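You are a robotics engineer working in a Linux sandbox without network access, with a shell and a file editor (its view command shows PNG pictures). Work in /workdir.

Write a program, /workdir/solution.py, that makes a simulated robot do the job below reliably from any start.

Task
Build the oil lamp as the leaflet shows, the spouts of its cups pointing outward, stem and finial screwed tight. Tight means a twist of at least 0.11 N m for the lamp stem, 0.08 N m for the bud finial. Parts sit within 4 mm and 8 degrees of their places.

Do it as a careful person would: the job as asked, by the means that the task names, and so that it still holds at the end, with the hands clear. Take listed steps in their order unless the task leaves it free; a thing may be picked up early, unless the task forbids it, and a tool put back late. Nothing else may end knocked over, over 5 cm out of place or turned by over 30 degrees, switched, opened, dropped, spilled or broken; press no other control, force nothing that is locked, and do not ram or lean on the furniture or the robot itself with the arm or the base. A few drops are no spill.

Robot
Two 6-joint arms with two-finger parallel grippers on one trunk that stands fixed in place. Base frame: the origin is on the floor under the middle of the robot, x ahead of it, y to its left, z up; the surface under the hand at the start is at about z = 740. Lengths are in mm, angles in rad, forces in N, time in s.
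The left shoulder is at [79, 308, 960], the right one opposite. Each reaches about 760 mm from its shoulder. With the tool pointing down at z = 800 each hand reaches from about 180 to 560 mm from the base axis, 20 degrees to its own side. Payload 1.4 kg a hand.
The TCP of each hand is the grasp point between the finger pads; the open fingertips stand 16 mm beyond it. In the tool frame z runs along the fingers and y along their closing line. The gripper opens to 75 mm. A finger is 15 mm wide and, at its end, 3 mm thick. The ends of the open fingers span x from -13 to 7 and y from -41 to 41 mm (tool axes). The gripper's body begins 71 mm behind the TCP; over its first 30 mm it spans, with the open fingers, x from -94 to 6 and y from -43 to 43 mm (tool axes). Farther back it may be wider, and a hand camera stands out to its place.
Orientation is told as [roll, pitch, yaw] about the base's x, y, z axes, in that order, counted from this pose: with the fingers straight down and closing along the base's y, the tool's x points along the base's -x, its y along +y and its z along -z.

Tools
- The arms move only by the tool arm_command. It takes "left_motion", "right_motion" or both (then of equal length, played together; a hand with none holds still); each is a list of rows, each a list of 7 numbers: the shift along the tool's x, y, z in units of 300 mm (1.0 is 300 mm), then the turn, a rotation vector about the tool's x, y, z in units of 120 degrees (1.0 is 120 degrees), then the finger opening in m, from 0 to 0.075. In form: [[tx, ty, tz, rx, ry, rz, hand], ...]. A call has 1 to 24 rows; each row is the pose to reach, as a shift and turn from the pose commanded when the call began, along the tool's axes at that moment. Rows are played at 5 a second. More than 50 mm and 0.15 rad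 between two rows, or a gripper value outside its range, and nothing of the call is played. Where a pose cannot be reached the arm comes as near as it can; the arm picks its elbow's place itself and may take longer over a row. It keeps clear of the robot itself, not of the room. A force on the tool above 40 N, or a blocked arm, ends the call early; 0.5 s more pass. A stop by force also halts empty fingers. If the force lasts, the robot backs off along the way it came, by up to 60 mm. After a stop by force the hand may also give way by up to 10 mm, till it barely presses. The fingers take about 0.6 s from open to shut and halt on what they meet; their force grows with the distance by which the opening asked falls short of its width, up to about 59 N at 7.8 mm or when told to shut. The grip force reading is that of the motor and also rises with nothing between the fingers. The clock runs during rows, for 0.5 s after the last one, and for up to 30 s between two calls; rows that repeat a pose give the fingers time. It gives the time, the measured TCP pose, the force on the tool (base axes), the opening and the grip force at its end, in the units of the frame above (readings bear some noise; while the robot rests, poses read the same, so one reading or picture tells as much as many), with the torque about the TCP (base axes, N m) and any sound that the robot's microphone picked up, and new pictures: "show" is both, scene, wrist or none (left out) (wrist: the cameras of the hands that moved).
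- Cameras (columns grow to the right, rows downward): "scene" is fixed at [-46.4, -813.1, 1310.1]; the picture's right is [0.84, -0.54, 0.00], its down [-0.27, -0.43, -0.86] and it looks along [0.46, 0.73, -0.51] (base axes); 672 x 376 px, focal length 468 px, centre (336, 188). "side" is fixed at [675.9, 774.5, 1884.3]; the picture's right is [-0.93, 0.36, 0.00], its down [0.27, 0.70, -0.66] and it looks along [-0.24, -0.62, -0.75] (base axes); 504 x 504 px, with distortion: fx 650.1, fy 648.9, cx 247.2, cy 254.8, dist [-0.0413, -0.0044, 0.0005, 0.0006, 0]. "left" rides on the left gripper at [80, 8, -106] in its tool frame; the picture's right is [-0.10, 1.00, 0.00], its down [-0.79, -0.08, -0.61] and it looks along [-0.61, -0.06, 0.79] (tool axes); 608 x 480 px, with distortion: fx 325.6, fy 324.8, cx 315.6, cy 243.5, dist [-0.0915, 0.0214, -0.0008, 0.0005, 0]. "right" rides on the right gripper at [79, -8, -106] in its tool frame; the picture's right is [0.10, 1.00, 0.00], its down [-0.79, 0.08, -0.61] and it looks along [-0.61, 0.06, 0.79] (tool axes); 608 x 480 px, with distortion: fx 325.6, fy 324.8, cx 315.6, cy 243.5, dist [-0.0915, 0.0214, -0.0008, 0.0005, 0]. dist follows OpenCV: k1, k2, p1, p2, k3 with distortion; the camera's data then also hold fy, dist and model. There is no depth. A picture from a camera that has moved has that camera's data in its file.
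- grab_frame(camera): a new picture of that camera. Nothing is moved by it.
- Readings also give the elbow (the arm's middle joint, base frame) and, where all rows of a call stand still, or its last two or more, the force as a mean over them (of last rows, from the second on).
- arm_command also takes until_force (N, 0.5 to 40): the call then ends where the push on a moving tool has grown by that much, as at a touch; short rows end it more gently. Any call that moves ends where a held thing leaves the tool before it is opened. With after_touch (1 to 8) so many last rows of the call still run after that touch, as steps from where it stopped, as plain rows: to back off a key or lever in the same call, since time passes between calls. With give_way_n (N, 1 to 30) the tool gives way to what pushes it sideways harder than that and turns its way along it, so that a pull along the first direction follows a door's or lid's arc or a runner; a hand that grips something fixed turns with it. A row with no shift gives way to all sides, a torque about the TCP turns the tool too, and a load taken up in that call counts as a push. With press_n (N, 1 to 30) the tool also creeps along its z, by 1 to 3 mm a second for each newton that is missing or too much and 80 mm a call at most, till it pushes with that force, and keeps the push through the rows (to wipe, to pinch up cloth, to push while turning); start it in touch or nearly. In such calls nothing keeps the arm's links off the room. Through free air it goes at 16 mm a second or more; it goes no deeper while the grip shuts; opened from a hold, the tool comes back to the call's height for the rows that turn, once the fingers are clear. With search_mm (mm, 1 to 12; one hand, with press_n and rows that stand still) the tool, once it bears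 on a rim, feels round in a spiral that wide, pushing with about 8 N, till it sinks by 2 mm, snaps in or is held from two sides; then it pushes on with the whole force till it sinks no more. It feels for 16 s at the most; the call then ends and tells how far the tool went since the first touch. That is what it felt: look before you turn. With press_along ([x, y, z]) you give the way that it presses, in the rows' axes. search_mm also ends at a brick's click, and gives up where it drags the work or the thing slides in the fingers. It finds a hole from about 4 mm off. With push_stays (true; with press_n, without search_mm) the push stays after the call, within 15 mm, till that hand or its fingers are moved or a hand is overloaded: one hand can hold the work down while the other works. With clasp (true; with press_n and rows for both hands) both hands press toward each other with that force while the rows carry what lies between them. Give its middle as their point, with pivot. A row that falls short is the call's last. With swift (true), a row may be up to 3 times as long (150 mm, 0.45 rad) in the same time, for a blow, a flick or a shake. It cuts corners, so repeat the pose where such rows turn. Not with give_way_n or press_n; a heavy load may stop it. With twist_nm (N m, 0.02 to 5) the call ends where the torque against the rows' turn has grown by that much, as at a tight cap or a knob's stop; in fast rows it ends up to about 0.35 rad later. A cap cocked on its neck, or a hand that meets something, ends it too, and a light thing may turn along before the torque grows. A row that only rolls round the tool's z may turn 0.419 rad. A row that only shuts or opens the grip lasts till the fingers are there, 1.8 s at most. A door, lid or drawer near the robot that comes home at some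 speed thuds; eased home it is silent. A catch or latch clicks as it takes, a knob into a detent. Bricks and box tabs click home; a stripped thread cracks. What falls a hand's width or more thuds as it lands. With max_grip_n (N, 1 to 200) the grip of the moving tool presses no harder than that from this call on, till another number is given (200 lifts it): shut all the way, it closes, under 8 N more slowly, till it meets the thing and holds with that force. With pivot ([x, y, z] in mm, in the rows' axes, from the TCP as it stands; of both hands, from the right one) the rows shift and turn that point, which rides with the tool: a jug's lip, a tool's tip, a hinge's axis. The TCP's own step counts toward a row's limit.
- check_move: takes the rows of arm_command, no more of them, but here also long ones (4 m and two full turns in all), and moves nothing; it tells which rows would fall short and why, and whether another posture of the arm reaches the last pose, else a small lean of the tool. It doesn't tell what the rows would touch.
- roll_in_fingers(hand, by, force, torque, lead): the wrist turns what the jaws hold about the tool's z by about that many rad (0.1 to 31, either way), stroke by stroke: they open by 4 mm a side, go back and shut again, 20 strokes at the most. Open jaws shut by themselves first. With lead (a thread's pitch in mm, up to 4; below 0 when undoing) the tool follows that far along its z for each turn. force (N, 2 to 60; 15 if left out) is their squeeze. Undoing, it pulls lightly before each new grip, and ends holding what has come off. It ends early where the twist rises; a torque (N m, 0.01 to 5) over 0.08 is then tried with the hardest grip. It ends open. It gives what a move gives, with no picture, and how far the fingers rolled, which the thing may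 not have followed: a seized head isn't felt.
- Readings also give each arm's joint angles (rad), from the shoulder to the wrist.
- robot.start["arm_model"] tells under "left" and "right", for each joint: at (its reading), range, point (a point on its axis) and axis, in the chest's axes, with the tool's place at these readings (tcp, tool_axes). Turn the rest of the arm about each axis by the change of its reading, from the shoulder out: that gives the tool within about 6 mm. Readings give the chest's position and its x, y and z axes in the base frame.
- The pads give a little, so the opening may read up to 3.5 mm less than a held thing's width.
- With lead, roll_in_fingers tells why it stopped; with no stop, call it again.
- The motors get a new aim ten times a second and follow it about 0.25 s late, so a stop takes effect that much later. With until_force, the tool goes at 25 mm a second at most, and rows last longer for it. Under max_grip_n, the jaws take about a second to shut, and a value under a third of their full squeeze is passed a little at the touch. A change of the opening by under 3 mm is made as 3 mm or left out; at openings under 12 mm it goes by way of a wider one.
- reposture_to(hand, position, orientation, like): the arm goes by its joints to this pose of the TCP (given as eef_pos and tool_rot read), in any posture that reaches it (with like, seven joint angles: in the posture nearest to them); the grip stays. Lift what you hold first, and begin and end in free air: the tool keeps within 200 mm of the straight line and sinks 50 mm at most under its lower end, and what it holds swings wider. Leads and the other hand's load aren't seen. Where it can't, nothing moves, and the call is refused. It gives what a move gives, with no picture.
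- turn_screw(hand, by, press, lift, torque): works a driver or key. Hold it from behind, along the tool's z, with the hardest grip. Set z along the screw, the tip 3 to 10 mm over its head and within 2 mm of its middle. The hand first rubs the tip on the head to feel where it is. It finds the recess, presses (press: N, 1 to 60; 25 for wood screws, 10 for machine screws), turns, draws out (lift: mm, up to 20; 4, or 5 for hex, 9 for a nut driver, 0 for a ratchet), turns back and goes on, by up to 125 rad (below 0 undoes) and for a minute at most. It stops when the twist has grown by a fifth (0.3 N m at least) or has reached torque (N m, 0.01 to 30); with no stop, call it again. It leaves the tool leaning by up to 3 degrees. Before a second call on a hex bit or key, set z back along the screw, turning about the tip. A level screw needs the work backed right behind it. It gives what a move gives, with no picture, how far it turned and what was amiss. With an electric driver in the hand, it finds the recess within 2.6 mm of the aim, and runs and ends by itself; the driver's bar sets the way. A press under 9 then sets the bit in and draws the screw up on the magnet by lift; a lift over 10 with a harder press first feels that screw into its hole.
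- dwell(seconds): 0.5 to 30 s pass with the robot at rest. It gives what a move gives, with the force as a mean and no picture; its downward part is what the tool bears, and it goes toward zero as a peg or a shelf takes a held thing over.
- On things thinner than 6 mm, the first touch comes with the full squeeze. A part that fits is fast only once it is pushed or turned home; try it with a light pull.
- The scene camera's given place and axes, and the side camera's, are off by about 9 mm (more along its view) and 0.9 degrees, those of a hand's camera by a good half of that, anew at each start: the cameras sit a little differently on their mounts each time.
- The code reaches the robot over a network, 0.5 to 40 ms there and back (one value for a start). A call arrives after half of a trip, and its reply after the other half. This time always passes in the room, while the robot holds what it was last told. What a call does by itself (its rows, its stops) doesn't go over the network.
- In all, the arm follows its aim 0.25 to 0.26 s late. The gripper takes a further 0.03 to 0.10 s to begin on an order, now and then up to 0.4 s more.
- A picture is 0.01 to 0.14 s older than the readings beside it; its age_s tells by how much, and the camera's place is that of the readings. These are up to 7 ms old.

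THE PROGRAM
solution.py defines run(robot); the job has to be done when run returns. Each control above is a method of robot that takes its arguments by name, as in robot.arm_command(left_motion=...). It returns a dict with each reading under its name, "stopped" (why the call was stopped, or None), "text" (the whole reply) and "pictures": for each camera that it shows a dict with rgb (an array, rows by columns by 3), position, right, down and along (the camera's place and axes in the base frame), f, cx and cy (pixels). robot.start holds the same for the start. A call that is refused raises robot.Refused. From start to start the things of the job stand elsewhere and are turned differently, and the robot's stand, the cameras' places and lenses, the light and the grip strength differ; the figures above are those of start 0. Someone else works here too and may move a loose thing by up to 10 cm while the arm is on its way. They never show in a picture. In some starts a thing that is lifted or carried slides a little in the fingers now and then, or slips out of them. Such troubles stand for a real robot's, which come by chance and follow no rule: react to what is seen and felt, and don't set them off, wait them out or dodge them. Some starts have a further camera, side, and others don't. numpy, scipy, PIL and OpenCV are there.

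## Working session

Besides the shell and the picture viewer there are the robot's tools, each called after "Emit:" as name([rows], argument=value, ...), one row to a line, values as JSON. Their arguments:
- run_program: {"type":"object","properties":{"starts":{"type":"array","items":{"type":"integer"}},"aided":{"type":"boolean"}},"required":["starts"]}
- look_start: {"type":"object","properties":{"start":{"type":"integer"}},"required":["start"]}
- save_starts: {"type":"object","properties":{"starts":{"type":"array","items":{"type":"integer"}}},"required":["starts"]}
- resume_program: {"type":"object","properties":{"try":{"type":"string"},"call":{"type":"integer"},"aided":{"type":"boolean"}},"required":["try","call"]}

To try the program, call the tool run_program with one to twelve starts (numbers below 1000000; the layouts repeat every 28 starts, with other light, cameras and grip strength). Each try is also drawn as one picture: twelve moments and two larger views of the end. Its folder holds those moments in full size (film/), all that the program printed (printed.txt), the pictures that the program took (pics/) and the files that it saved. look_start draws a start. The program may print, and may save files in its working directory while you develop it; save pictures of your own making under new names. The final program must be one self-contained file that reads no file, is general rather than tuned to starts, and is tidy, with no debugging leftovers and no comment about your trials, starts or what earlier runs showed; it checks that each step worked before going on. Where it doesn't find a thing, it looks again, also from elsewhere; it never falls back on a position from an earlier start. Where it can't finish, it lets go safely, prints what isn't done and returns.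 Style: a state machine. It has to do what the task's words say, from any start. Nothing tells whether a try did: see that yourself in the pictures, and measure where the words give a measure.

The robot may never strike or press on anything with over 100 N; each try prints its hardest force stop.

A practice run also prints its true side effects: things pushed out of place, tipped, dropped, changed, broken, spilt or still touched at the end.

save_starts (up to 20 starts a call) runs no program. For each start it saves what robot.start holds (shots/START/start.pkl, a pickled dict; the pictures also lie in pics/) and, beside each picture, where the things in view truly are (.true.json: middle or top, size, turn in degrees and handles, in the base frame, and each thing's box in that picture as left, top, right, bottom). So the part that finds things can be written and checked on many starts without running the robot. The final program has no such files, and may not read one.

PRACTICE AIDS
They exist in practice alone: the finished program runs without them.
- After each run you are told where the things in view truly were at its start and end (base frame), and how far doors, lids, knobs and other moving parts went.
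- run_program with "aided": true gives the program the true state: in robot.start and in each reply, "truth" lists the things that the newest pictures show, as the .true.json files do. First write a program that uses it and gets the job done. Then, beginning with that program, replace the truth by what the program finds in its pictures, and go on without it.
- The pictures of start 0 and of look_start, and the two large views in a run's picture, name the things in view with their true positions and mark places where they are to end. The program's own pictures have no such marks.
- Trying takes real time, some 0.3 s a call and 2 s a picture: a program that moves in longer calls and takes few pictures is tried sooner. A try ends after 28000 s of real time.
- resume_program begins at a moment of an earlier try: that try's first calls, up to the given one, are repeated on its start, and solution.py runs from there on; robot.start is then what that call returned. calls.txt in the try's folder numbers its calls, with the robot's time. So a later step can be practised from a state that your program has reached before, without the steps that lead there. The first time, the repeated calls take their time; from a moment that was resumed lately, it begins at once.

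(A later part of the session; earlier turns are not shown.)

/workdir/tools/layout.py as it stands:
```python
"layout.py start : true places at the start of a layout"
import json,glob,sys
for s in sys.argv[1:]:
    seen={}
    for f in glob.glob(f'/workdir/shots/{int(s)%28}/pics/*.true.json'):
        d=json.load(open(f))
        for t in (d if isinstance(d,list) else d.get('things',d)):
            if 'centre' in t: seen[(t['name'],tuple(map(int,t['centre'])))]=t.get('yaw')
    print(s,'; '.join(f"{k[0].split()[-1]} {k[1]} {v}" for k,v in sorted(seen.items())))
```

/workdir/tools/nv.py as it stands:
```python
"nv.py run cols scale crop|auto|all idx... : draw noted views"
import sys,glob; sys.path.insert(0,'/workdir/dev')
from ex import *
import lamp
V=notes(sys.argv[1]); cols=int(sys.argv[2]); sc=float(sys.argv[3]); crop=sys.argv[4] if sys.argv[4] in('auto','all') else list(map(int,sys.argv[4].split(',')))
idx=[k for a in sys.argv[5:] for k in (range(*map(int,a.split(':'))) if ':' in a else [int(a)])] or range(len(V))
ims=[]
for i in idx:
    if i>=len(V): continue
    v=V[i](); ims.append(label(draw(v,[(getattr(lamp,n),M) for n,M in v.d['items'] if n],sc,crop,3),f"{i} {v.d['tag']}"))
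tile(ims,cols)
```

```bash
cd /workdir && cat src/60_handling.py src/27_kinds.py
```

```text
# ---------------------------------------------------------------------------------------------
# Picking up and setting down
# ---------------------------------------------------------------------------------------------

PLAY = 14.0
DETOUR = 2.0
HEADROOM = 65.0


class Grasp(namedtuple("Grasp", "cost hand part pose width")):
    """A hand's way to take a part: the tool's pose in the part's frame, and the part's width there."""

    @property
    def skew(self):
        return abs(self.pose[2, 1])

    @property
    def opening(self):
        return self.width + PLAY + 30 * self.skew


class Handling(Looking):
    """Takes parts up, and lays them elsewhere till a hand can hold them as their fitting needs."""

    def __init__(self, robot):
        super().__init__(robot)
        self.vain_looks, self.rest_spots = [], []

    def neighbours(self, part):
        """Shapes that may hide some of a loose or held part."""
        return self.bench.shapes(part, *(other for other in self.bench.loose if norm(other.middle - part.middle) > 110))

    def examine(self, view, part):
        """Looks closely at a loose part, which may have been mistaken or moved; gives what lies there."""
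        others = self.bench.shapes(part)
        found = self.judge(view, part.kind, part.pose, others, 6)
        note("examine", view, [(part.kind.shape, found.pose)], part.kind.name, found.merit, step_of(inv(part.pose) @ found.pose))  #DEV
        self.bench.loose.remove(part)
        found = self.retilt(view, found, others)
        if found.merit < (SEEN if part.kind is ARMS else PLAIN):
            unknown = view.materials.hidden | grown(view.silhouette(others), 3)
            expected = view.silhouette([(part.kind.shape, part.pose)])
            metal = grown(grown(view.materials.metal & ~unknown, -1), 1) & grown(expected, 50)
            pieces = [blob for blob in blobs(metal, 60) if (blob & expected).any()]
            other = pieces and self.recognise(view, np.any(pieces, 0), unknown, others, True)
            if other: note("anew", view, [(other.kind.shape, other.pose)], other.kind.name, other.merit, other.middle, lean_of(other.pose) / DEG)  #DEV
            if other and other.merit > found.merit + 0.04:
                found = other
        change = inv(part.pose) @ found.pose
        agrees = found.kind is part.kind and norm(found.middle - part.middle) < 9 and lean_of(change) < 9 * DEG
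        if found.merit < SEEN - 0.1 * agrees:
            raise Interrupted(f"the {part.kind.name} is not where it was")
        self.enlist(found)
        return found

    def refind(self, view, part):
        """Corrects the pose of a part that is about to be gripped."""
        if part not in self.bench.loose:
            return self.see_lamp(view, 3)
        modes = upright_freedom(part.pose, part.kind.shape.centre, 1.5, [0.015, 0.015, 0.03])
        found = fit(view, part.kind.shape, part.pose, modes, self.neighbours(part), 2)
        note("refind", view, [(part.kind.shape, found.pose)], part.kind.name, found.score, found.count, step_of(inv(part.pose) @ found.pose))  #DEV
        if found.score < min(SEEN - 0.05, 0.7 * part.merit) - 0.03 * min(len(self.vain_looks) - 1, 4):
            raise Interrupted(f"the {part.kind.name} is not where it was")
        part.pose = found.pose

    def tool_for(self, grasp, back=0):
        return self.bench.pose_of(grasp.part) @ grasp.pose @ shift(0, 0, -back)

    def approach(self, grasp):
        """Brings the open fingers to just before a part, and gives the view from there."""
        grasp.hand.asked = min(grasp.opening + 12, OPEN)
        self.travel(grasp.hand, self.tool_for(grasp, 42), hold=2)
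        return grasp.hand.look()

    def close_on(self, grasp):
        hand = grasp.hand
        hand.asked = min(grasp.opening, OPEN)
        hand.line(self.tool_for(grasp, 18), 12, hold=2)
        self.refind(hand.look(), grasp.part)
        hand.line(self.tool_for(grasp, 8), 5)
        loose_arm = grasp.part.kind is ARMS and grasp.part in self.bench.loose
        sunk = np.clip(self.bench.grounding(grasp.part)[2, 3], 0, 3.5) if loose_arm else 0
        hand.line(self.tool_for(grasp, sunk - 1.2), 4, touching=True)
        note("at grasp", None, [], step_of(inv(self.tool_for(grasp)) @ hand.tool), hand.reading("contact_force"))  #DEV
        if norm((hand.tool - self.tool_for(grasp))[:3, 3]) > 14:
            raise Interrupted(f"something keeps the fingers from the {grasp.part.kind.name}")
        self.shut(grasp)

    def shut(self, grasp):
        opening = grasp.hand.grip(0)
        note("grip", None, [], opening)  #DEV
        if not grasp.width - 5 - 15 * grasp.skew < opening < grasp.opening - 5:
            raise Interrupted(f"the fingers missed the {grasp.part.kind.name}")

    def lift(self, grasp):
        """Takes up what the fingers have closed on, and looks how it sits in them."""
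        hand, part = grasp.hand, grasp.part
        held = inv(hand.tool) @ part.pose
        hand.part, hand.width, hand.held = part, grasp.width, shift(0, -apply(held, grasp.pose[:3, 3])[1], 0) @ held
        self.bench.loose.remove(part)
        hand.line(shift(0, 0, max(32, part.kind.depth + 8)) @ hand.tool, 8, hold=2)
        self.check_grip(hand)
        self.see_held(hand.look())

    def see_held(self, view):
        """Finds how the part sits in the fingers, even if it has slid, or they have turned it square to themselves."""
        hand = view.hand
        part, shape = hand.part, hand.part.kind.shape
        part.pose, pad = view.tool @ hand.held, inv(hand.held) @ shift(0, 0, 8)
        others, axis = self.neighbours(part), hand.held[:3, 2]
        found = fit(view, shape, part.pose, freedom([1.5, 0.7, 1.5], [0.02, 0.04, 0.03], pad), others, 2)
        for share in (0, 0.5, 1) if abs(axis[1]) > 0.15 else (0,):
            held = turn(share * np.arcsin(axis[1]) * unit(np.cross(Y, axis)), 9 * Z) @ hand.held
            modes = freedom([4, 1, 4], [0.04, 0.2, 0.06], inv(held) @ shift(0, 0, 8))
            wide = fit(view, shape, view.tool @ held, modes, others, 3)
            found = wide if wide.score > found.score + 0.04 else found
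        note("held", view, [(shape, found.pose)], found.score, wide.score, found.count, step_of(inv(part.pose @ pad) @ found.pose @ pad))  #DEV
        hand.held, hand.match = inv(view.tool) @ found.pose, found.score

    def let_go(self, hand):
        """Opens the fingers and draws them back, as far as the arm can."""
        hand.part = None
        hand.grip(max(hand.asked, hand.reading("opening") + PLAY + 2))
        hand.sync()
        way = hand.tool @ shift(np.outer(np.arange(0, 43, 6), -Z))
        hand.line(way[np.cumprod(hand.joints_for(way[1:])[1] > 0).sum()], 10, hold=2)

    def taking(self, hand, part, tools, openings, obstacles):
        """Cost of taking up a part at these tool poses; those that have failed before cost more."""
        eyes = (tools @ shift(0, 0, -30) @ hand.mount())[..., :3, 3]
        return (effort(hand, self.bench.grounding(part) @ tools, openings, obstacles) + blindness(eyes, part.middle, obstacles)
                + sum(norm(eyes - eye) < 50 for eye in self.vain_looks))

    def pick_efforts(self, part, obstacles):
        """Cost of each hand, hold and roll for taking up a part."""
        kind = part.kind
        tools, openings = part.pose @ kind.grasps, kind.widths[:, None] + PLAY
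        return np.array([self.taking(hand, part, tools, openings, obstacles) for hand in self.hands]) + kind.roll_costs

    def skew_grasp(self, part, hand):
        """A hand's best grasp on a lying part that none of the proper holds can reach."""
        kind = part.kind
        poses = (inv(part.pose) @ shift(apply(part.pose, kind.waist * Z)) @ SLANTS).reshape(-1, 4, 4)
        skews = abs(poses[:, 2, 1])
        openings = kind.widths[0] + PLAY + 5 * np.round(6 * skews)
        costs = self.taking(hand, part, part.pose @ poses, openings, self.bench.obstacles(part))
        costs += np.where(skews < 0.75, 8 * skews ** 2, np.inf)
        return Grasp(costs.min(), hand, part, poses[costs.argmin()], kind.widths[0])

    def fitting_efforts(self, kind, bench):
        """Cost of each hand, hold and roll for bringing a part to the best of the free seats."""
        seats = np.array([bench.seat_pose(kind, seat) for seat in bench.free_seats(kind)])
        tools, obstacles = seats[:, None, None] @ kind.grasps, bench.obstacles()
        costs = np.array([effort(hand, tools, kind.widths[:, None] + PLAY, obstacles, HEADROOM).min(0)
                          for hand in self.hands])
        return (costs.min(-1, keepdims=True) if kind.round else costs) + kind.hold_costs[:, None]

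    def best_grasp(self, parts, costs):
        """The cheapest of the grasps whose costs are given for each part, hand, hold and roll."""
        which, side, hold, roll = np.unravel_index(costs.argmin(), costs.shape)
        kind = parts[which].kind
        return Grasp(costs.min(), self.hands[side], parts[which], kind.grasps[hold, roll], kind.widths[hold])

    def free_spots(self, kind, obstacles):
        """Places on the board with room for a part."""
        size = norm(kind.shape.points[:, :2] - kind.shape.centre[:2]).max()
        spots = apply(self.bench.board, np.mgrid[-150:151:10, -360:361:10, :1].reshape(3, -1).T)
        spots = spots[self.bench.on_board(spots, size + 8) & (norm(spots - self.bench.site) > 125 + size)]
        room = obstacles.tree.query(spots + 12 * Z)[0] - size
        return thinned(spots[np.argsort(-room)[:(room > 16).sum()]], 50)

    def crowding(self, kind, poses, obstacles):
        """Cost of resting poses that leave little room round the part."""
        points = apply(poses, kind.balls[::2, :3])
        room = obstacles.tree.query(points, distance_upper_bound=40)[0].min(-1)
        fits = (room > 14) & self.bench.on_board(points, 6).all(-1)
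        return np.where(fits, 0.3 * (1 - np.minimum(room, 40) / 40), np.inf)

    def roadmap(self, part, fitting):
        """Values of resting poses and of holds, given what each hand and hold costs in fitting the part.

        Gives the poses (spot, rest, direction), the cost that is left from each, and the cost that is
        left for each hand and hold where the part is set down at least once more.
        """
        kind, obstacles = part.kind, self.bench.obstacles(part, later=True)
        rests = kind.rests[:1] if kind is CUPS else kind.rests
        poses = kind.resting(DIRECTIONS[None] @ rests[:, None], self.free_spots(kind, obstacles)[:, None, None])
        costs = np.stack([effort(hand, poses[..., None, :, :] @ kind.holds, kind.widths + PLAY, obstacles)
                          for hand in self.hands], -2)
        if kind is not ARMS:
            costs[:, 0] = costs[:, 0].min(1, keepdims=True)
        crowding = self.crowding(kind, poses, obstacles)
        onward = np.full(fitting.shape, np.inf)
        for _ in range(4):
            left = crowding + (costs + np.minimum(fitting, onward)).min((-1, -2))
            onward = DETOUR + (costs + left[..., None, None]).min((0, 1, 2), initial=np.inf)
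        return poses, left, onward

    def best_rest(self, hand, fitting):
        """The resting pose for the held part that serves best for what is still to be done with it."""
        part, kind, obstacles = hand.part, hand.part.kind, self.bench.obstacles(later=True)

        def bother(poses):
            tools = poses @ inv(hand.held)
            return (effort(hand, tools, hand.width + PLAY, obstacles) + self.crowding(kind, poses, obstacles)
                    + norm(tools[..., :3, 3] - hand.tool[:3, 3]) / 2000
                    + sum(0.7 * (norm(poses[..., :3, 3] - spot) < 70) for spot in self.rest_spots))

        poses, left, onward = self.roadmap(part, fitting)
        spots = apply(poses, kind.shape.centre)[..., None, :] * [1, 1, 0] + BOARD * Z
        rolls = np.zeros(1) if kind is ARMS else np.array([0.5, -0.5]) * np.pi - heading(inv(hand.held)[:3, 1])
        poses = kind.resting(frame(poses[..., None, :3, :3]) @ spin(rolls), spots)
        costs = bother(poses) + np.minimum(left, 20)[..., None]
        choices = list(zip(costs.ravel(), poses.reshape(-1, 4, 4)))
        if costs.min(initial=np.inf) > 6:
            as_held = kind.resting(DIRECTIONS[:, None] @ frame((hand.tool @ hand.held)[:3, :3]), spots[:, 0, 0, 0])
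            for poses, costs in zip(as_held, bother(as_held)):
                for k in np.argsort(costs)[:min(4, np.isfinite(costs).sum())]:
                    left = self.pick_efforts(Part(kind, poses[k]), obstacles) + np.minimum(fitting, onward)[..., None]
                    choices.append((costs[k] + min(left.min(), 20) + 2, poses[k]))
        cost, pose = min(choices, key=lambda choice: choice[0], default=(np.inf, None))
        if not np.isfinite(cost):
            raise Interrupted(f"no room to set the {kind.name} down")
        note("set down", None, [], kind.name, hand.name, pose[:3, 3], lean_of(pose) / DEG, cost, len(spots))  #DEV
        return pose

    def set_down(self, hand, fitting):
        part, pose = hand.part, self.best_rest(hand, fitting)
        self.rest_spots.append(pose[:3, 3])
        self.travel(hand, shift(0, 0, 28) @ pose @ inv(hand.held))
        self.see_held(hand.look())
        hand.line(shift(0, 0, -5) @ pose @ inv(hand.held), 5, hold=2, touching=True)
        self.check_grip(hand)
        part.pose = hand.tool @ hand.held
        note("down", None, [], step_of(inv(pose) @ part.pose), hand.reading("contact_force"))  #DEV
        self.bench.loose.append(part)
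        self.let_go(hand)
        self.examine(hand.look(), part)

DOWN = np.diag([-1.0, 1.0, -1.0, 1.0])
ROLLS = np.arange(-180, 180, 15) * DEG
BRASS_WEIGHT = 8.3e-5


def standing(place):
    """Pose of the base on the board, from its place (x, y, turn)."""
    return shift(place * [1, 1, 0] + BOARD * Z) @ spin(place[..., 2])


def place_of(pose):
    return np.r_[apply(pose, 70 * Z)[:2], heading(pose[:3, 0])]


def hold(point, pitch, beyond):
    """Tool pose in a part's frame, leaning toward -x, with the fingertips so far beyond the point.

    The camera is on the tool's lower side where the pitch (in degrees) is above 0, else on its upper side.
    """
    return shift(point) @ spin(np.pi * (pitch < 0)) @ turn(-pitch * DEG * Y) @ DOWN @ shift(1.5, 0, beyond - 16)


def holds_above(point, width, drop, pitches):
    """Holds whose lowest fingertip corner stays that far under the point: (pose, width, cost in fitting)."""
    return [(hold(point, p, min(drop, (drop - 6.3 * abs(np.sin(p * DEG))) / np.cos(p * DEG))), width, (p / 25) ** 2)
            for p in pitches]


def holds_across(point, width, pitches):
    """Holds on a part that lies on its side.

    The steeper ones serve only to lay it elsewhere. A camera on the upper side looks along the part and sees it badly.
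    """
    return [(hold(point, side * p, 6.5), width, cost if p < 50 else np.inf)
            for p in pitches for side, cost in ((1, 1.5), (-1, 7))]


def pan_holds():
    """Holds across an arm's pan, for an arm that lies on its side or stands far off."""
    slants = [(90, side * p) for p in (32, 39, 46, 62, 78, 100) for side in (1, -1)] + [(30, 51), (30, 56)]
    return [(shift(PEG_AT, 0, 4.6) @ spin(way * azimuth * DEG) @ hold((0, 0, 0), p, 7), 22, 2.5 if abs(p) < 50 else np.inf)
            for azimuth, p in slants for way in (1, -1)]


def tipped(*leans):
    return turn(np.multiply.outer(leans, Y) * DEG)


class Kind:
    """A kind of part: its seats on the lamp, how it may lie, and the holds that the fingers can take on it.

    From the mouth of its seat the part's tip sinks by depth, of which thread is screwed; below home it is in.
    Rests are the turns in which it can be set down, and falls those in which it may be found besides.
    Rolls are the turns of a hold round the part's axis, with their costs; without them the part is round.
    The waist is the height of a place on the axis that can be gripped from any side while the part lies.
    """

    def __init__(self, name, shape, holds, seats=(), depth=0, thread=0, tip=(0, 0, 0), rests=(), falls=(), rolls=None,
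                 waist=None):
        self.name, self.shape, self.waist = name, shape, waist
        self.seats, self.rests, self.falls = (np.reshape(poses, (-1, 4, 4)) for poses in (seats, rests, falls))
        self.count, self.depth, self.thread, self.tip = len(self.seats), depth, thread, np.array(tip, float)
        self.home = min(thread + 3, (thread + depth) / 2)
        self.holds, self.widths, self.hold_costs = map(np.array, zip(*holds))
        self.round = rolls is None
        self.rolls, self.roll_costs = (ROLLS, 0 * ROLLS) if self.round else map(np.array, rolls)
        self.grasps = spin(self.rolls)[None] @ self.holds[:, None]
        self.balls = np.insert(thinned(shape.skin, 10), 3, 4, axis=1)
        self.weight = abs(np.linalg.det(shape.points[shape.faces]).sum()) / 6 * BRASS_WEIGHT

    def tip_offset(self, pose):
        """How far the tip is from its place, for a pose in the seat's frame."""
        return apply(pose, self.tip) - self.tip

    def resting(self, turns, spots):
        """Poses with these turns in which the part's middle is over the spots and it touches their level."""
        lowest = (turns[..., 2, :3] @ self.shape.points.T).min(-1)
        middle = apply(turns, self.shape.centre)
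        return shift(spots - middle * [1, 1, 0] - lowest[..., None] * Z) @ turns


PITCHES, STEEP, ACROSS = (0, 5, 10, 15, 20, 25, 30, 38), (0, 8, 16, 24, 32, 42), (40, 44, 48, 70, 90, 110, 122)
BASES = Kind("base", BASE, holds_above((0, 0, 70), 60, 8, PITCHES + (46,)))
ARMS = Kind("arm", ARM, holds_above((5.5, 0, 6), 8.2, 4.5, PITCHES + (46,)) + pan_holds(),
            spin(SLOTS) @ shift(SLOT_RADIUS, 0, HUB_TOP), 15.4, tip=(0, 0, -15.5),
            rests=[*tipped(-2.5) @ turn(np.outer([1, -1], X) * 78.5 * DEG), *tipped(-10)], rolls=([0.0], [0.0]))
COLLARS = Kind("collar", COLLAR, holds_above((0, 0, 14), 25, 7.5, PITCHES + (-15, -30, 46)), shift(0, 0, 86.8), 26.2,
               rests=tipped(0), falls=tipped(180))
STEMS = Kind("stem", STEM, holds_above((0, 0, 29), 23.6, 10, STEEP) + holds_across((0, 0, 29), 23.6, ACROSS),
             shift(0, 0, 102.8), 10.2, 4, rests=tipped(0, 92.7), waist=29)
CUPS = Kind("cup", CUP,
            holds_above((0, 0, 24), 42, 11, PITCHES + (-15, -30, -38)) + holds_across((0, 0, 23), 42, (48, 65, 90)),
            ARMS.seats @ ON_PEG, 8.6, rests=tipped(0, 62),
            falls=[*tipped(62) @ spin(np.array([-45, 45, -100, 100, 180]) * DEG), *tipped(180)],
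            rolls=(ROLLS, 0.3 * np.sin(ROLLS) ** 2 + 8 * np.sin(ROLLS) ** 8), waist=21)
DISHES = Kind("dish", DISH, holds_above((0, 0, 18), 18.3, 11, PITCHES + (-15, -30, 46)), shift(0, 0, 160), 32.8,
              rests=tipped(0), falls=tipped(165))
FINIALS = Kind("finial", FINIAL, holds_above((0, 0, 17), 22, 13, STEEP) + holds_across((0, 0, 21), 22, ACROSS),
               shift(0, 0, 184), 8.6, 5.5, rests=tipped(0, 90), waist=21)
LEANS = np.array([spin(k * 2 * np.pi / count) @ tipped(lean)[0]
                  for lean, count in ((0, 1), (22, 6), (45, 10), (68, 12)) for k in range(count)])
SLANTS = spin(ROLLS)[:, None] @ np.array([hold((0, 0, 0), p, 6.5) for p in (-43, -36, -25, 0, 25, 36, 43, 48)])
LEAFLET_ORDER = (ARMS, COLLARS, STEMS, CUPS, DISHES, FINIALS)


@functools.lru_cache(64)
def gripper_balls(opening):
    """Balls (x, y, z, radius) that fill the gripper, its camera and the wrist."""
    balls = []
    for z in (14, 8, 1, -8, -19, -32, -47, -58):
        _, front, back, thick, relief = (np.interp(z, FINGER[:, 0], column) for column in FINGER.T)
        radius = max(thick / 2, 2)
        count = int((front - back) / (2 * radius + 4)) + 1
        for x, r in np.linspace([front - radius, radius], [back + min(radius, 4), min(radius, 4)], count + 1):
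            balls += [(x, side * (opening / 2 + relief + r), z, r) for side in (1, -1)]
    balls += [(x, y, -87, 20) for x in (-76, -44, -12) for y in (-36, 0, 36)]
    balls += [(-44, 0, -125, 36), (-44, 0, -180, 38), (-44, 0, -235, 50), (15, 0, -120, 14), (48, 0, -120, 14),
              (87, 0, -116, 21)]
    return np.array(balls)
```

```bash
cd /workdir && cat src/80_states.py src/25_parts.py
```

```text
# ---------------------------------------------------------------------------------------------
# The job
# ---------------------------------------------------------------------------------------------

HARD = 3.0
PATIENCE = 24


class Builder(Fitting):
    """The state machine. Each state is a method that does its step, checks it, and gives the next state."""

    def __init__(self, robot):
        super().__init__(robot)
        self.troubles = (Interrupted, robot.Refused)
        self.grasp = self.fitting = self.angle = self.lost_at = None
        self.direct = self.cleared = False
        self.best_progress = self.attempts = self.refits = 0

    def run(self):
        state = self.survey
        while state:
            note("STATE", None, [], state.__name__)  #DEV
            try:
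                state = state()
            except self.troubles as trouble:
                print(f"{state.__name__}: {trouble}")
                self.attempts += 2
                state = self.recover
            if state and self.attempts > PATIENCE:
                state = self.give_up

    @property
    def holder(self):
        return next((hand for hand in self.hands if hand.part), None)

    def slack_screw(self):
        return next((part for part in self.bench.fitted if part.kind.thread and not part.tight), None)

    def next_kind(self):
        return next((kind for kind in LEAFLET_ORDER if self.bench.free_seats(kind)), None)

    def loose_of(self, kind):
        return [part for part in self.bench.loose if part.kind is kind]

    def all_picks(self, parts, bench):
        return np.array([self.pick_efforts(part, bench.obstacles(part)) for part in parts])

    def lamp_turns(self):
        """The angles by which the lamp may be turned, the least first, each with its cost."""
        steps = range(-18, 0) if self.bench.fitted_of(STEMS) else [*range(-10, 0), *range(1, 11)]
        return [(step * 18 * DEG, 0.8 + 0.1 * abs(step)) for step in sorted(steps, key=abs)]

    def way_to_uncover(self, parts, cost):
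        """Whether turning the lamp, or drawing it away, would free one of these parts; sets the angle and the site."""
        bench = self.bench
        away = min(((bench.lamp.middle - part.middle) * [1, 1, 0] for part in parts), key=norm)
        if norm(away) > 170 or self.attempts < 2:
            return False
        then, self.angle = min((self.all_picks(parts, bench.turned(angle)).min() + bother, angle)
                               for angle, bother in self.lamp_turns()[:8])
        note("uncover", None, [], cost, then, self.angle / DEG, away)  #DEV
        if then > 2 * HARD:
            sites = bench.lamp.pose[:3, 3] + 25 * toward(heading(away) + np.array([0, 45, -45, 80, -80]) * DEG)
            bench.site = sites[bench.on_board(sites, 55).argmax()]
        return then < cost or not np.isfinite(cost)

    def choose_site(self):
        """Chooses where to build: where the lamp stands, unless a place nearby is much easier to reach."""
        bench = self.bench
        here = standing(place_of(bench.lamp.pose))[:3, 3]
        spots = apply(bench.board, np.mgrid[-90:91:10, -300:61:10, :1].reshape(3, -1).T)
        spots = np.r_[[here], spots[norm(spots - (bench.board @ RACK_SEATS[0])[:3, 3]) > 150]]
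        near, far = np.sort([norm((spots - hand.shoulder)[:, :2]) for hand in self.hands], 0)
        racker = min(self.hands, key=lambda hand: norm((bench.board @ RACK[1])[:3, 3] - hand.shoulder))
        costs = (np.maximum(norm((spots - racker.shoulder)[:, :2]) - 390, 0) / 100) ** 2 + (np.maximum(near - 400, 0) / 100) ** 2
        costs += (np.clip(far - 430, 0, 150) / 150) ** 2 + (np.maximum(330 - spots[:, 0], 0) / 30) ** 2
        costs += norm(spots - here) / 350 + 1.0 * (norm(spots - here) > 0)
        costs += sum(0.4 * (norm((spots - part.middle)[:, :2]) < 135) for part in bench.loose if part.kind is not ARMS)
        bench.site = spots[costs.argmin() if not bench.fitted else 0]
        note("site", None, [], here, bench.site, costs[0], costs.min())  #DEV

    # States

    def survey(self):
        """Finds the base, calibrates both arms on it, and maps the bench."""
        first = self.find_lamp()
        self.places = self.places or [place_of(self.bench.lamp.pose)]
        for hand in sorted(self.hands, key=lambda hand: hand is not first):
            self.calibrate_hand(hand, 7)
        if not any(hand.calibrated for hand in self.hands):
            raise Interrupted("the base shows too badly to calibrate an arm on it")
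        self.map_furniture()
        self.explore()
        self.choose_site()
        return self.choose

    def search(self):
        """Looks for the parts whose places are not known."""
        self.explore(self.lost_at)
        self.lost_at = None
        lacking = [kind.name for kind in LEAFLET_ORDER if self.missing(kind) > 0]
        if lacking:
            print("not found:", ", ".join(lacking))
            self.attempts += 6
        return self.choose

    def choose(self):
        """Decides what the leaflet asks for next, and how to go about it."""
        progress = len(self.bench.fitted) + sum(part.tight for part in self.bench.fitted)
        self.attempts += 1
        if progress > self.best_progress:
            self.best_progress, self.attempts, self.vain_looks, self.rest_spots = progress, 0, [], []
        kind = self.next_kind()
        if self.slack_screw():
            return self.tighten
        if not kind:
            return self.inspect
        if not self.loose_of(kind) or self.lost_at is not None:
            return self.search
        return self.plan if self.cleared else self.clear

    def clear(self):
        """Picks out a part that could hardly be taken from under the lamp's arms later."""
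        bench = self.bench
        for part in sorted(bench.loose, key=lambda part: norm(part.middle - bench.site)):
            if part.kind is not ARMS and norm(part.middle - bench.site) < 240:
                now, later = (self.pick_efforts(part, bench.obstacles(part, later=later)) for later in (False, True))
                if later.min() > now.min() + 1:
                    self.fitting = self.fitting_efforts(part.kind, bench).min(-1).clip(max=20)
                    onward = self.roadmap(part, self.fitting)[2].clip(max=40)
                    self.grasp, self.direct = self.best_grasp([part], (now + onward[..., None])[None]), False
                    note("clear", None, [], part.kind.name, part.middle, now.min(), later.min(), self.grasp.cost)  #DEV
                    self.attempts -= 1
                    return self.pick
        self.cleared, self.angle = True, 0
        return self.turn if norm(bench.site - bench.lamp.pose[:3, 3]) > 30 else self.choose

    def plan(self):
        """Picks a part and a grasp, and weighs turning the lamp or laying the part elsewhere first."""
        kind, bench = self.next_kind(), self.bench
        parts = self.loose_of(kind)
        picks, fitting = self.all_picks(parts, bench), self.fitting_efforts(kind, bench)
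        if picks.min() > HARD and self.way_to_uncover(parts, picks.min()):
            return self.turn
        self.grasp, self.direct, self.angle = self.best_grasp(parts, picks + fitting), True, 0
        cost, best_fitting = self.grasp.cost, fitting
        for angle, bother in self.lamp_turns() if kind.count > 1 and np.isfinite(picks.min()) else []:
            if cost > bother + kind.hold_costs.min() + 0.3:
                fitted = self.fitting_efforts(kind, bench.turned(angle)) + bother
                best_fitting = np.minimum(best_fitting, fitted)
                if (picks + fitted).min() < cost:
                    cost, self.angle = (picks + fitted).min(), angle
        self.fitting = best_fitting.min(-1)
        if cost > DETOUR + self.fitting.min() + 0.5:
            onward = self.roadmap(parts[picks.min((1, 2, 3)).argmin()], self.fitting)[2]
            detour = self.best_grasp(parts, picks + onward[..., None])
            if detour.cost < cost:
                cost, self.grasp, self.direct, self.angle = detour.cost, detour, False, 0
        for part in parts if kind.waist and cost > HARD else []:
            for skew in (self.skew_grasp(part, hand) for hand in self.hands):
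                if skew.cost + DETOUR + self.fitting.min() + 1 < cost:
                    cost, self.grasp, self.direct, self.angle = skew.cost + DETOUR + self.fitting.min() + 1, skew, False, 0
        note("plan", None, [], kind.name, self.grasp.part.middle, self.grasp.hand.name, self.direct, self.angle / DEG, cost, picks.min(), fitting.min(), self.grasp.skew)  #DEV
        if not np.isfinite(cost):
            self.lost_at = parts[0].middle
            bench.loose.remove(parts[0])
            raise Interrupted(f"no hand can take the {kind.name} as it lies")
        return self.turn if self.angle else self.pick

    def turn(self):
        self.move_lamp(self.angle)
        return self.choose

    def pick(self):
        """Looks at the part from close by, and takes it if it lies as planned."""
        grasp = self.grasp
        self.lost_at, planned = grasp.part.middle, self.tool_for(grasp)
        self.vain_looks.append((self.tool_for(grasp, 30) @ grasp.hand.mount())[:3, 3])
        part = self.examine(self.approach(grasp), grasp.part)
        if part.kind.round or part.kind is CUPS and not self.direct and self.attempts > 4:
            grasp = grasp._replace(pose=spin(heading((inv(part.pose) @ grasp.part.pose)[:3, 0])) @ grasp.pose)
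        tools = np.array([planned, part.pose @ grasp.pose])
        self.lost_at, change = None, step_of(inv(tools[0]) @ tools[1])
        grounded = np.array([self.bench.grounding(grasp.part), self.bench.grounding(part)]) @ tools
        before, now = effort(grasp.hand, grounded, grasp.opening, self.bench.obstacles(part))
        moved = norm(change[:3]) > 16 or norm(change[3:]) > 12 * DEG
        if part.kind is not grasp.part.kind or moved or now > before + 2.5 and self.attempts < 6:
            note("replan", None, [], change, before, now)  #DEV
            self.vain_looks.pop()
            return self.choose
        grasp = grasp._replace(part=part)
        self.close_on(grasp)
        self.lift(grasp)
        self.vain_looks.pop()
        self.refits = 0
        return self.mount if self.direct else self.lay_down

    def lay_down(self):
        self.direct = False
        self.set_down(self.holder, self.fitting)
        return self.choose

    def mount(self):
        """Puts the held part in its seat."""
        hand = self.holder
        part = hand.part
        cost, seat, roll = self.best_seat(hand)
        note("seat", None, [], part.kind.name, hand.name, seat, cost, roll / DEG, lean_of(self.over(hand, seat, 0, roll) @ DOWN) / DEG)  #DEV
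        self.refits += 1
        if not np.isfinite(cost) or self.refits > 2:
            return self.lay_down
        self.insert(hand, seat, roll)
        part.seat = seat
        part.pose = inv(self.bench.lamp.pose) @ self.bench.seat_pose(part.kind, seat) @ shift(0, 0, part.kind.thread)
        self.bench.fitted.append(part)
        self.leave(hand, part)
        return self.choose

    def tighten(self):
        self.screw(self.slack_screw())
        return self.choose

    def inspect(self):
        """Looks the finished lamp over, and takes the hands away."""
        self.check_lamp(min(self.hands, key=lambda hand: hand in self.away))
        for hand in self.hands:
            self.park(hand)
        print("The lamp is built.")

    def recover(self):
        """Gets the working hand clear, and looks again at the lamp."""
        hand = self.holder or min(self.hands, key=lambda hand: hand in self.away)
        self.withdraw(hand)
        if self.bench.site is None:
            return self.survey
        self.check_lamp(hand)
        if hand.part:
            return self.mount if self.direct else self.lay_down
        return self.choose

    def give_up(self):
        """Puts down what is held, takes the hands away and tells what is not done."""
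        for hand in sorted(self.hands, key=lambda hand: not hand.part):
            with contextlib.suppress(*self.troubles):
                self.withdraw(hand)
                if hand.part:
                    self.set_down(hand, self.fitting)
            with contextlib.suppress(*self.troubles):
                self.park(hand)
        undone = [f"{len(self.bench.free_seats(kind))} x {kind.name} not fitted"
                  for kind in LEAFLET_ORDER if self.bench.free_seats(kind)]
        undone += [f"{part.kind.name} not tight" for part in [self.slack_screw()] if part]
        print("Not done:", "; ".join(undone) or "the last look at the lamp")
        self.attempts = 0

    # Recovery

    def withdraw(self, hand):
        """Backs a hand off from whatever it was doing, and notices if it has lost its part."""
        if hand.part and hand.grip(0) < 0.5 * hand.width:
            print(f"the {hand.part.kind.name} has fallen")
            self.lost_at, hand.part = hand.tool[:3, 3], None
        with contextlib.suppress(Interrupted):
            if hand.part:
                hand.sync()
                hand.line(shift(0, 0, hand.part.kind.depth + 10) @ hand.tool, 6, touching=True)
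            elif self.bench.obstacles().clearance(hand.tool, hand_balls(hand)) < 15:
                self.let_go(hand)

    def check_lamp(self, hand):
        """Finds the lamp anew, and makes sure from two sides that the parts on it are in their seats."""
        bench, views = self.bench, []
        for yaws in ((-45, -25, 0), (45, 25)):
            tools = self.outlooks(hand, apply(bench.lamp.pose, 90 * Z), (220, 260, 300, 350), yaws, (0, 12, 24, 36), 930)
            if len(tools):
                distance = norm((tools @ hand.mount())[:, :3, 3] - bench.lamp.middle)
                views.append(self.look_from(hand, tools[np.argmin(hand.strain(tools) + distance / 200)]))
                try:
                    self.see_lamp(views[-1], 6, (0, -12, 12))
                except Interrupted:
                    self.find_lamp(hand)
                    self.choose_site()
                    self.cleared, views = False, []
        last = bench.fitted[-1].kind if bench.fitted else None
        for part in [part for part in bench.fitted if part.kind in (last, CUPS) and not part.tight]:
            if views and not self.sits(part, views):
                self.lost_at = bench.pose_of(part)[:3, 3]
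                self.unseat(views[-1], part)


def run(robot):
    Builder(robot).run()
# ---------------------------------------------------------------------------------------------
# The lamp's parts and the gripper
# ---------------------------------------------------------------------------------------------

TABLE, BOARD = 740.0, 749.0
HUB_TOP, SLOT_RADIUS, STUD_TOP = 78.2, 19.5, 113.0
PEG_AT, PAN_TOP, PEG_TOP = 72.3, 5.6, 14.2
SLOTS = np.arange(5) * 72 * DEG
ON_PEG = shift(PEG_AT, 0, PAN_TOP - 0.6)

# Sections of a finger: z, front x, back x, thickness, and how far it stands back from the pad.
FINGER = np.array([(-61.85, 6.04, -90, 21.7, 4.2), (-47.1, 6.67, -61.1, 19.4, 2.95), (-10.7, 6.11, -29.75, 6.65, 1.05),
                   (2.77, 6.48, -16.46, 4.95, 0), (16, 6.24, -4.38, 2.77, 0)])


def base_shape():
    body = lathe([(0, 0), (62, 0), (62, 8.9), (21, 26), (12.5, 40), (12.5, 42), (15.8, 45), (15.8, 48), (12, 52),
                  (12, 61.2), (30, 61.2), (30, HUB_TOP), (11, HUB_TOP), (11, 86.8), (3.1, 86.8),
                  (3.1, STUD_TOP), (0, STUD_TOP)], 48)
    mouths = [apply(spin(angle), rectangle(14.85, 25.05, 4.12, HUB_TOP + 0.01)) for angle in SLOTS]
    return Shape([body], [(mouth[i - 1], mouth[i]) for mouth in mouths for i in range(4)], crease=60)


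def arm_shape():
    """The origin is where the tenon meets the shoulder, and x runs out to the peg."""
    bar = ribbon([(-4.7, 4.1), (7.5, 4.1), (10.5, 4.1), (13.6, 3.9), (16.7, 2.9), (19.4, 1), (21.3, -1.3), (23, -4),
                  (24.8, -7), (27.3, -10.7), (30.4, -14.2), (34.2, -17.2), (38.5, -19.1), (43, -20), (47.8, -20.2),
                  (52.5, -19.6), (57, -18.2), (61.2, -16.2), (64.9, -13.3), (68.2, -9.7), (70.6, -5.9),
                  (71.6, -2.5), (71.6, 3.6)], 8.15, 8.15)
    scroll = lathe([(4.2, -4.1), (7.6, -4.1), (7.6, 4.1), (4.2, 4.1), (4.2, -4.1)], 20)
    return Shape([bar, (apply(shift(47.3, 0, -10) @ turn(X * np.pi / 2), scroll[0]), scroll[1]),
                  lathe([(0, 1.6), (5, 1.6), (11, 3.6), (11, PAN_TOP), (0, PAN_TOP)], 24, (PEG_AT, 0, 0)),
                  block(PEG_AT - 3.25, PEG_AT + 3.25, 3.25, PAN_TOP, PEG_TOP), block(-4.7, 4.9, 3.9, -15.5, 0.5)])


def cup_shape():
    """The spout points along x."""
    angles = np.r_[np.arange(-40, 40, 5), np.arange(40, 320, 10)] * DEG
    spout = 7.5 * np.exp(-(wrap(angles) / (17.6 * DEG)) ** 2)
    profile = [(0.01, 0, 0), (10.75, 0, 0), (10.75, 8.2, 0), (20.25, 18.1, 0.36), (21, 27, 1), (19.3, 27, 1),
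               (18.55, 19.1, 0.36), (14, 15, 0), (0.01, 15, 0)]
    return Shape([loft([(r + part * spout)[:, None] * toward(angles) + z * Z for r, z, part in profile])])


def finger_shape(opening):
    points, faces = loft([np.array([[back, 0, z], [front, 0, z], [front, thick, z], [back, min(thick, 6), z]])
                          + Y * (opening / 2 + relief) for z, front, back, thick, relief in FINGER], cap=True)
    return Shape([(points, faces), (points * [1, -1, 1], faces[:, ::-1])], crease=60, brass=False)


BASE, ARM, CUP = base_shape(), arm_shape(), cup_shape()
COLLAR = Shape([lathe([(4.3, 0), (26.2, 0), (26.2, 2.7), (12.9, 5.4), (12.2, 16), (4.3, 16), (4.3, 0)])])
DISH = Shape([lathe([(3.25, 0), (24, 0), (42, 10.7), (42, 12.6), (25, 2.9), (9.4, 2.9), (9, 24), (3.25, 24),
                     (3.25, 0)], 48)])
STEM = Shape([lathe([(0, 0), (12.9, 0), (12.9, 14.1), (8, 17.7), (11.8, 28), (11.8, 30.3), (6.9, 46.1), (6.8, 51.1),
                     (10.9, 54), (10.9, 57.2), (2.6, 57.2), (2.6, 88.8), (1.8, 89.7), (0, 89.7)], 24)])
FINIAL = Shape([lathe([(0, 0), (11, 0), (11, 10.9), (6.4, 13.2), (6.4, 14.6), (10.8, 22.3), (10.8, 25.2), (0.3, 43),
                       (0, 43)], 24)])
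# The room that the finished lamp takes above its foot, however it is turned.
CROWN = Shape([lathe([(12, 54), (75, 54), (103, 80), (120, 111), (71, 111), (71, 92), (26, 92), (13, 103), (13, 160),
                      (42, 172), (9, 184), (0, 193)])])
```

```bash
cd /workdir && grep -n "dish" runs/043_start106/out.txt | cut -c1-200 | head -50; python tools/layout.py 22
```

```text
72:25s retilt#36 dish 0.51 0.52 [ 424.92 -291.54  753.33] 8.75 -84.23
73:25s part#37 dish 0.51 [ 424.95 -291.52  753.12] 8.62 -176.48 4519.02
608:121s plan dish [ 424.95 -291.52  753.12] right True 0.00 0.82 0.00 0.18 0.00
610:121s examine#263 dish 0.40 [ 0.28 -0.72 -0.22][ 0.56 -0.16 -1.58]
611:122s retilt#264 dish 0.40 0.53 [ 423.72 -283.85  747.71] 100.16 -81.87
612:125s retilt#265 dish 0.40 0.41 [ 423.63 -283.03  747.99] 79.93 98.14
613:125s anew#266 dish 0.40 [ 424.65 -290.5   753.43] 8.26
617:126s plan dish [ 423.72 -283.85  747.71] left True 0.00 inf inf 0.18 0.00
618:plan: no hand can take the dish as it lies
635:131s retilt#274 dish 0.48 0.56 [ 420.9  -289.84  748.29] 97.97 -13.86
636:131s part#275 dish 0.56 [ 420.9  -289.84  748.29] 97.97 165.72 3622.00
640:131s plan dish [ 420.9  -289.84  748.29] left True 0.00 inf inf 0.19 0.00
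641:plan: no hand can take the dish as it lies
661:136s retilt#285 dish 0.48 0.57 [ 421.02 -289.14  748.14] 97.87 -14.11
662:136s part#286 dish 0.57 [ 421.02 -289.14  748.14] 97.87 -169.17 3713.92
666:137s plan dish [ 421.02 -289.14  748.14] left True 0.00 inf inf 0.19 0.00
667:plan: no hand can take the dish as it lies
684:142s retilt#296 dish 0.46 0.56 [ 421.06 -289.71  748.21] 98.16 -14.31
685:142s part#297 dish 0.56 [ 421.06 -289.71  748.21] 98.16 162.80 3716.07
689:142s plan dish [ 421.06 -289.71  748.21] left True 0.00 inf inf 0.19 0.00
690:plan: no hand can take the dish as it lies
708:147s retilt#307 dish 0.46 0.56 [ 420.95 -289.43  748.43] 98.41 -14.93
709:147s part#308 dish 0.56 [ 420.95 -289.43  748.43] 98.41 -156.67 3729.96
713:147s plan dish [ 420.95 -289.43  748.43] left True 0.00 inf inf 0.19 0.00
714:plan: no hand can take the dish as it lies
733:152s retilt#318 dish 0.46 0.55 [ 421.21 -289.65  748.  ] 96.95 -13.60
734:152s part#319 dish 0.55 [ 421.21 -289.65  748.  ] 96.95 157.30 3662.26
738:153s plan dish [ 421.21 -289.65  748.  ] left True 0.00 inf inf 0.19 0.00
739:plan: no hand can take the dish as it lies
757:158s retilt#329 dish 0.48 0.57 [ 420.89 -289.61  748.19] 98.64 -14.25
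758:158s part#330 dish 0.57 [ 420.89 -289.61  748.19] 98.64 170.37 3751.67
762:Not done: 1 x dish not fitted; 1 x finial not fitted
22 finial (564, 196, 760) -49.0; arm (504, 266, 780) 0.0; arm (504, 308, 780) 0.0; arm (504, 350, 780) 0.0; arm (504, 392, 780) 0.0; arm (504, 434, 780) 0.0; stem (629, 278, 756) 71.0; collar (407, 277, 757) -41.0; cup (359, 11, 762) 36.0; cup (364, 140, 762) 160.0; cup (469, -21, 762) 50.0; cup (594, 120, 762) -171.0; cup (613, -79, 762) 51.0; base (475, 100, 805) -90.0; board (465, 100, 762) -90.0; dish (423, -296, 754) -74.0
```

```bash
cd /workdir && python tools/nv.py 043_start106 4 2 auto 36 263 264 265 266 274 275 286
```

```text
(no output)
```

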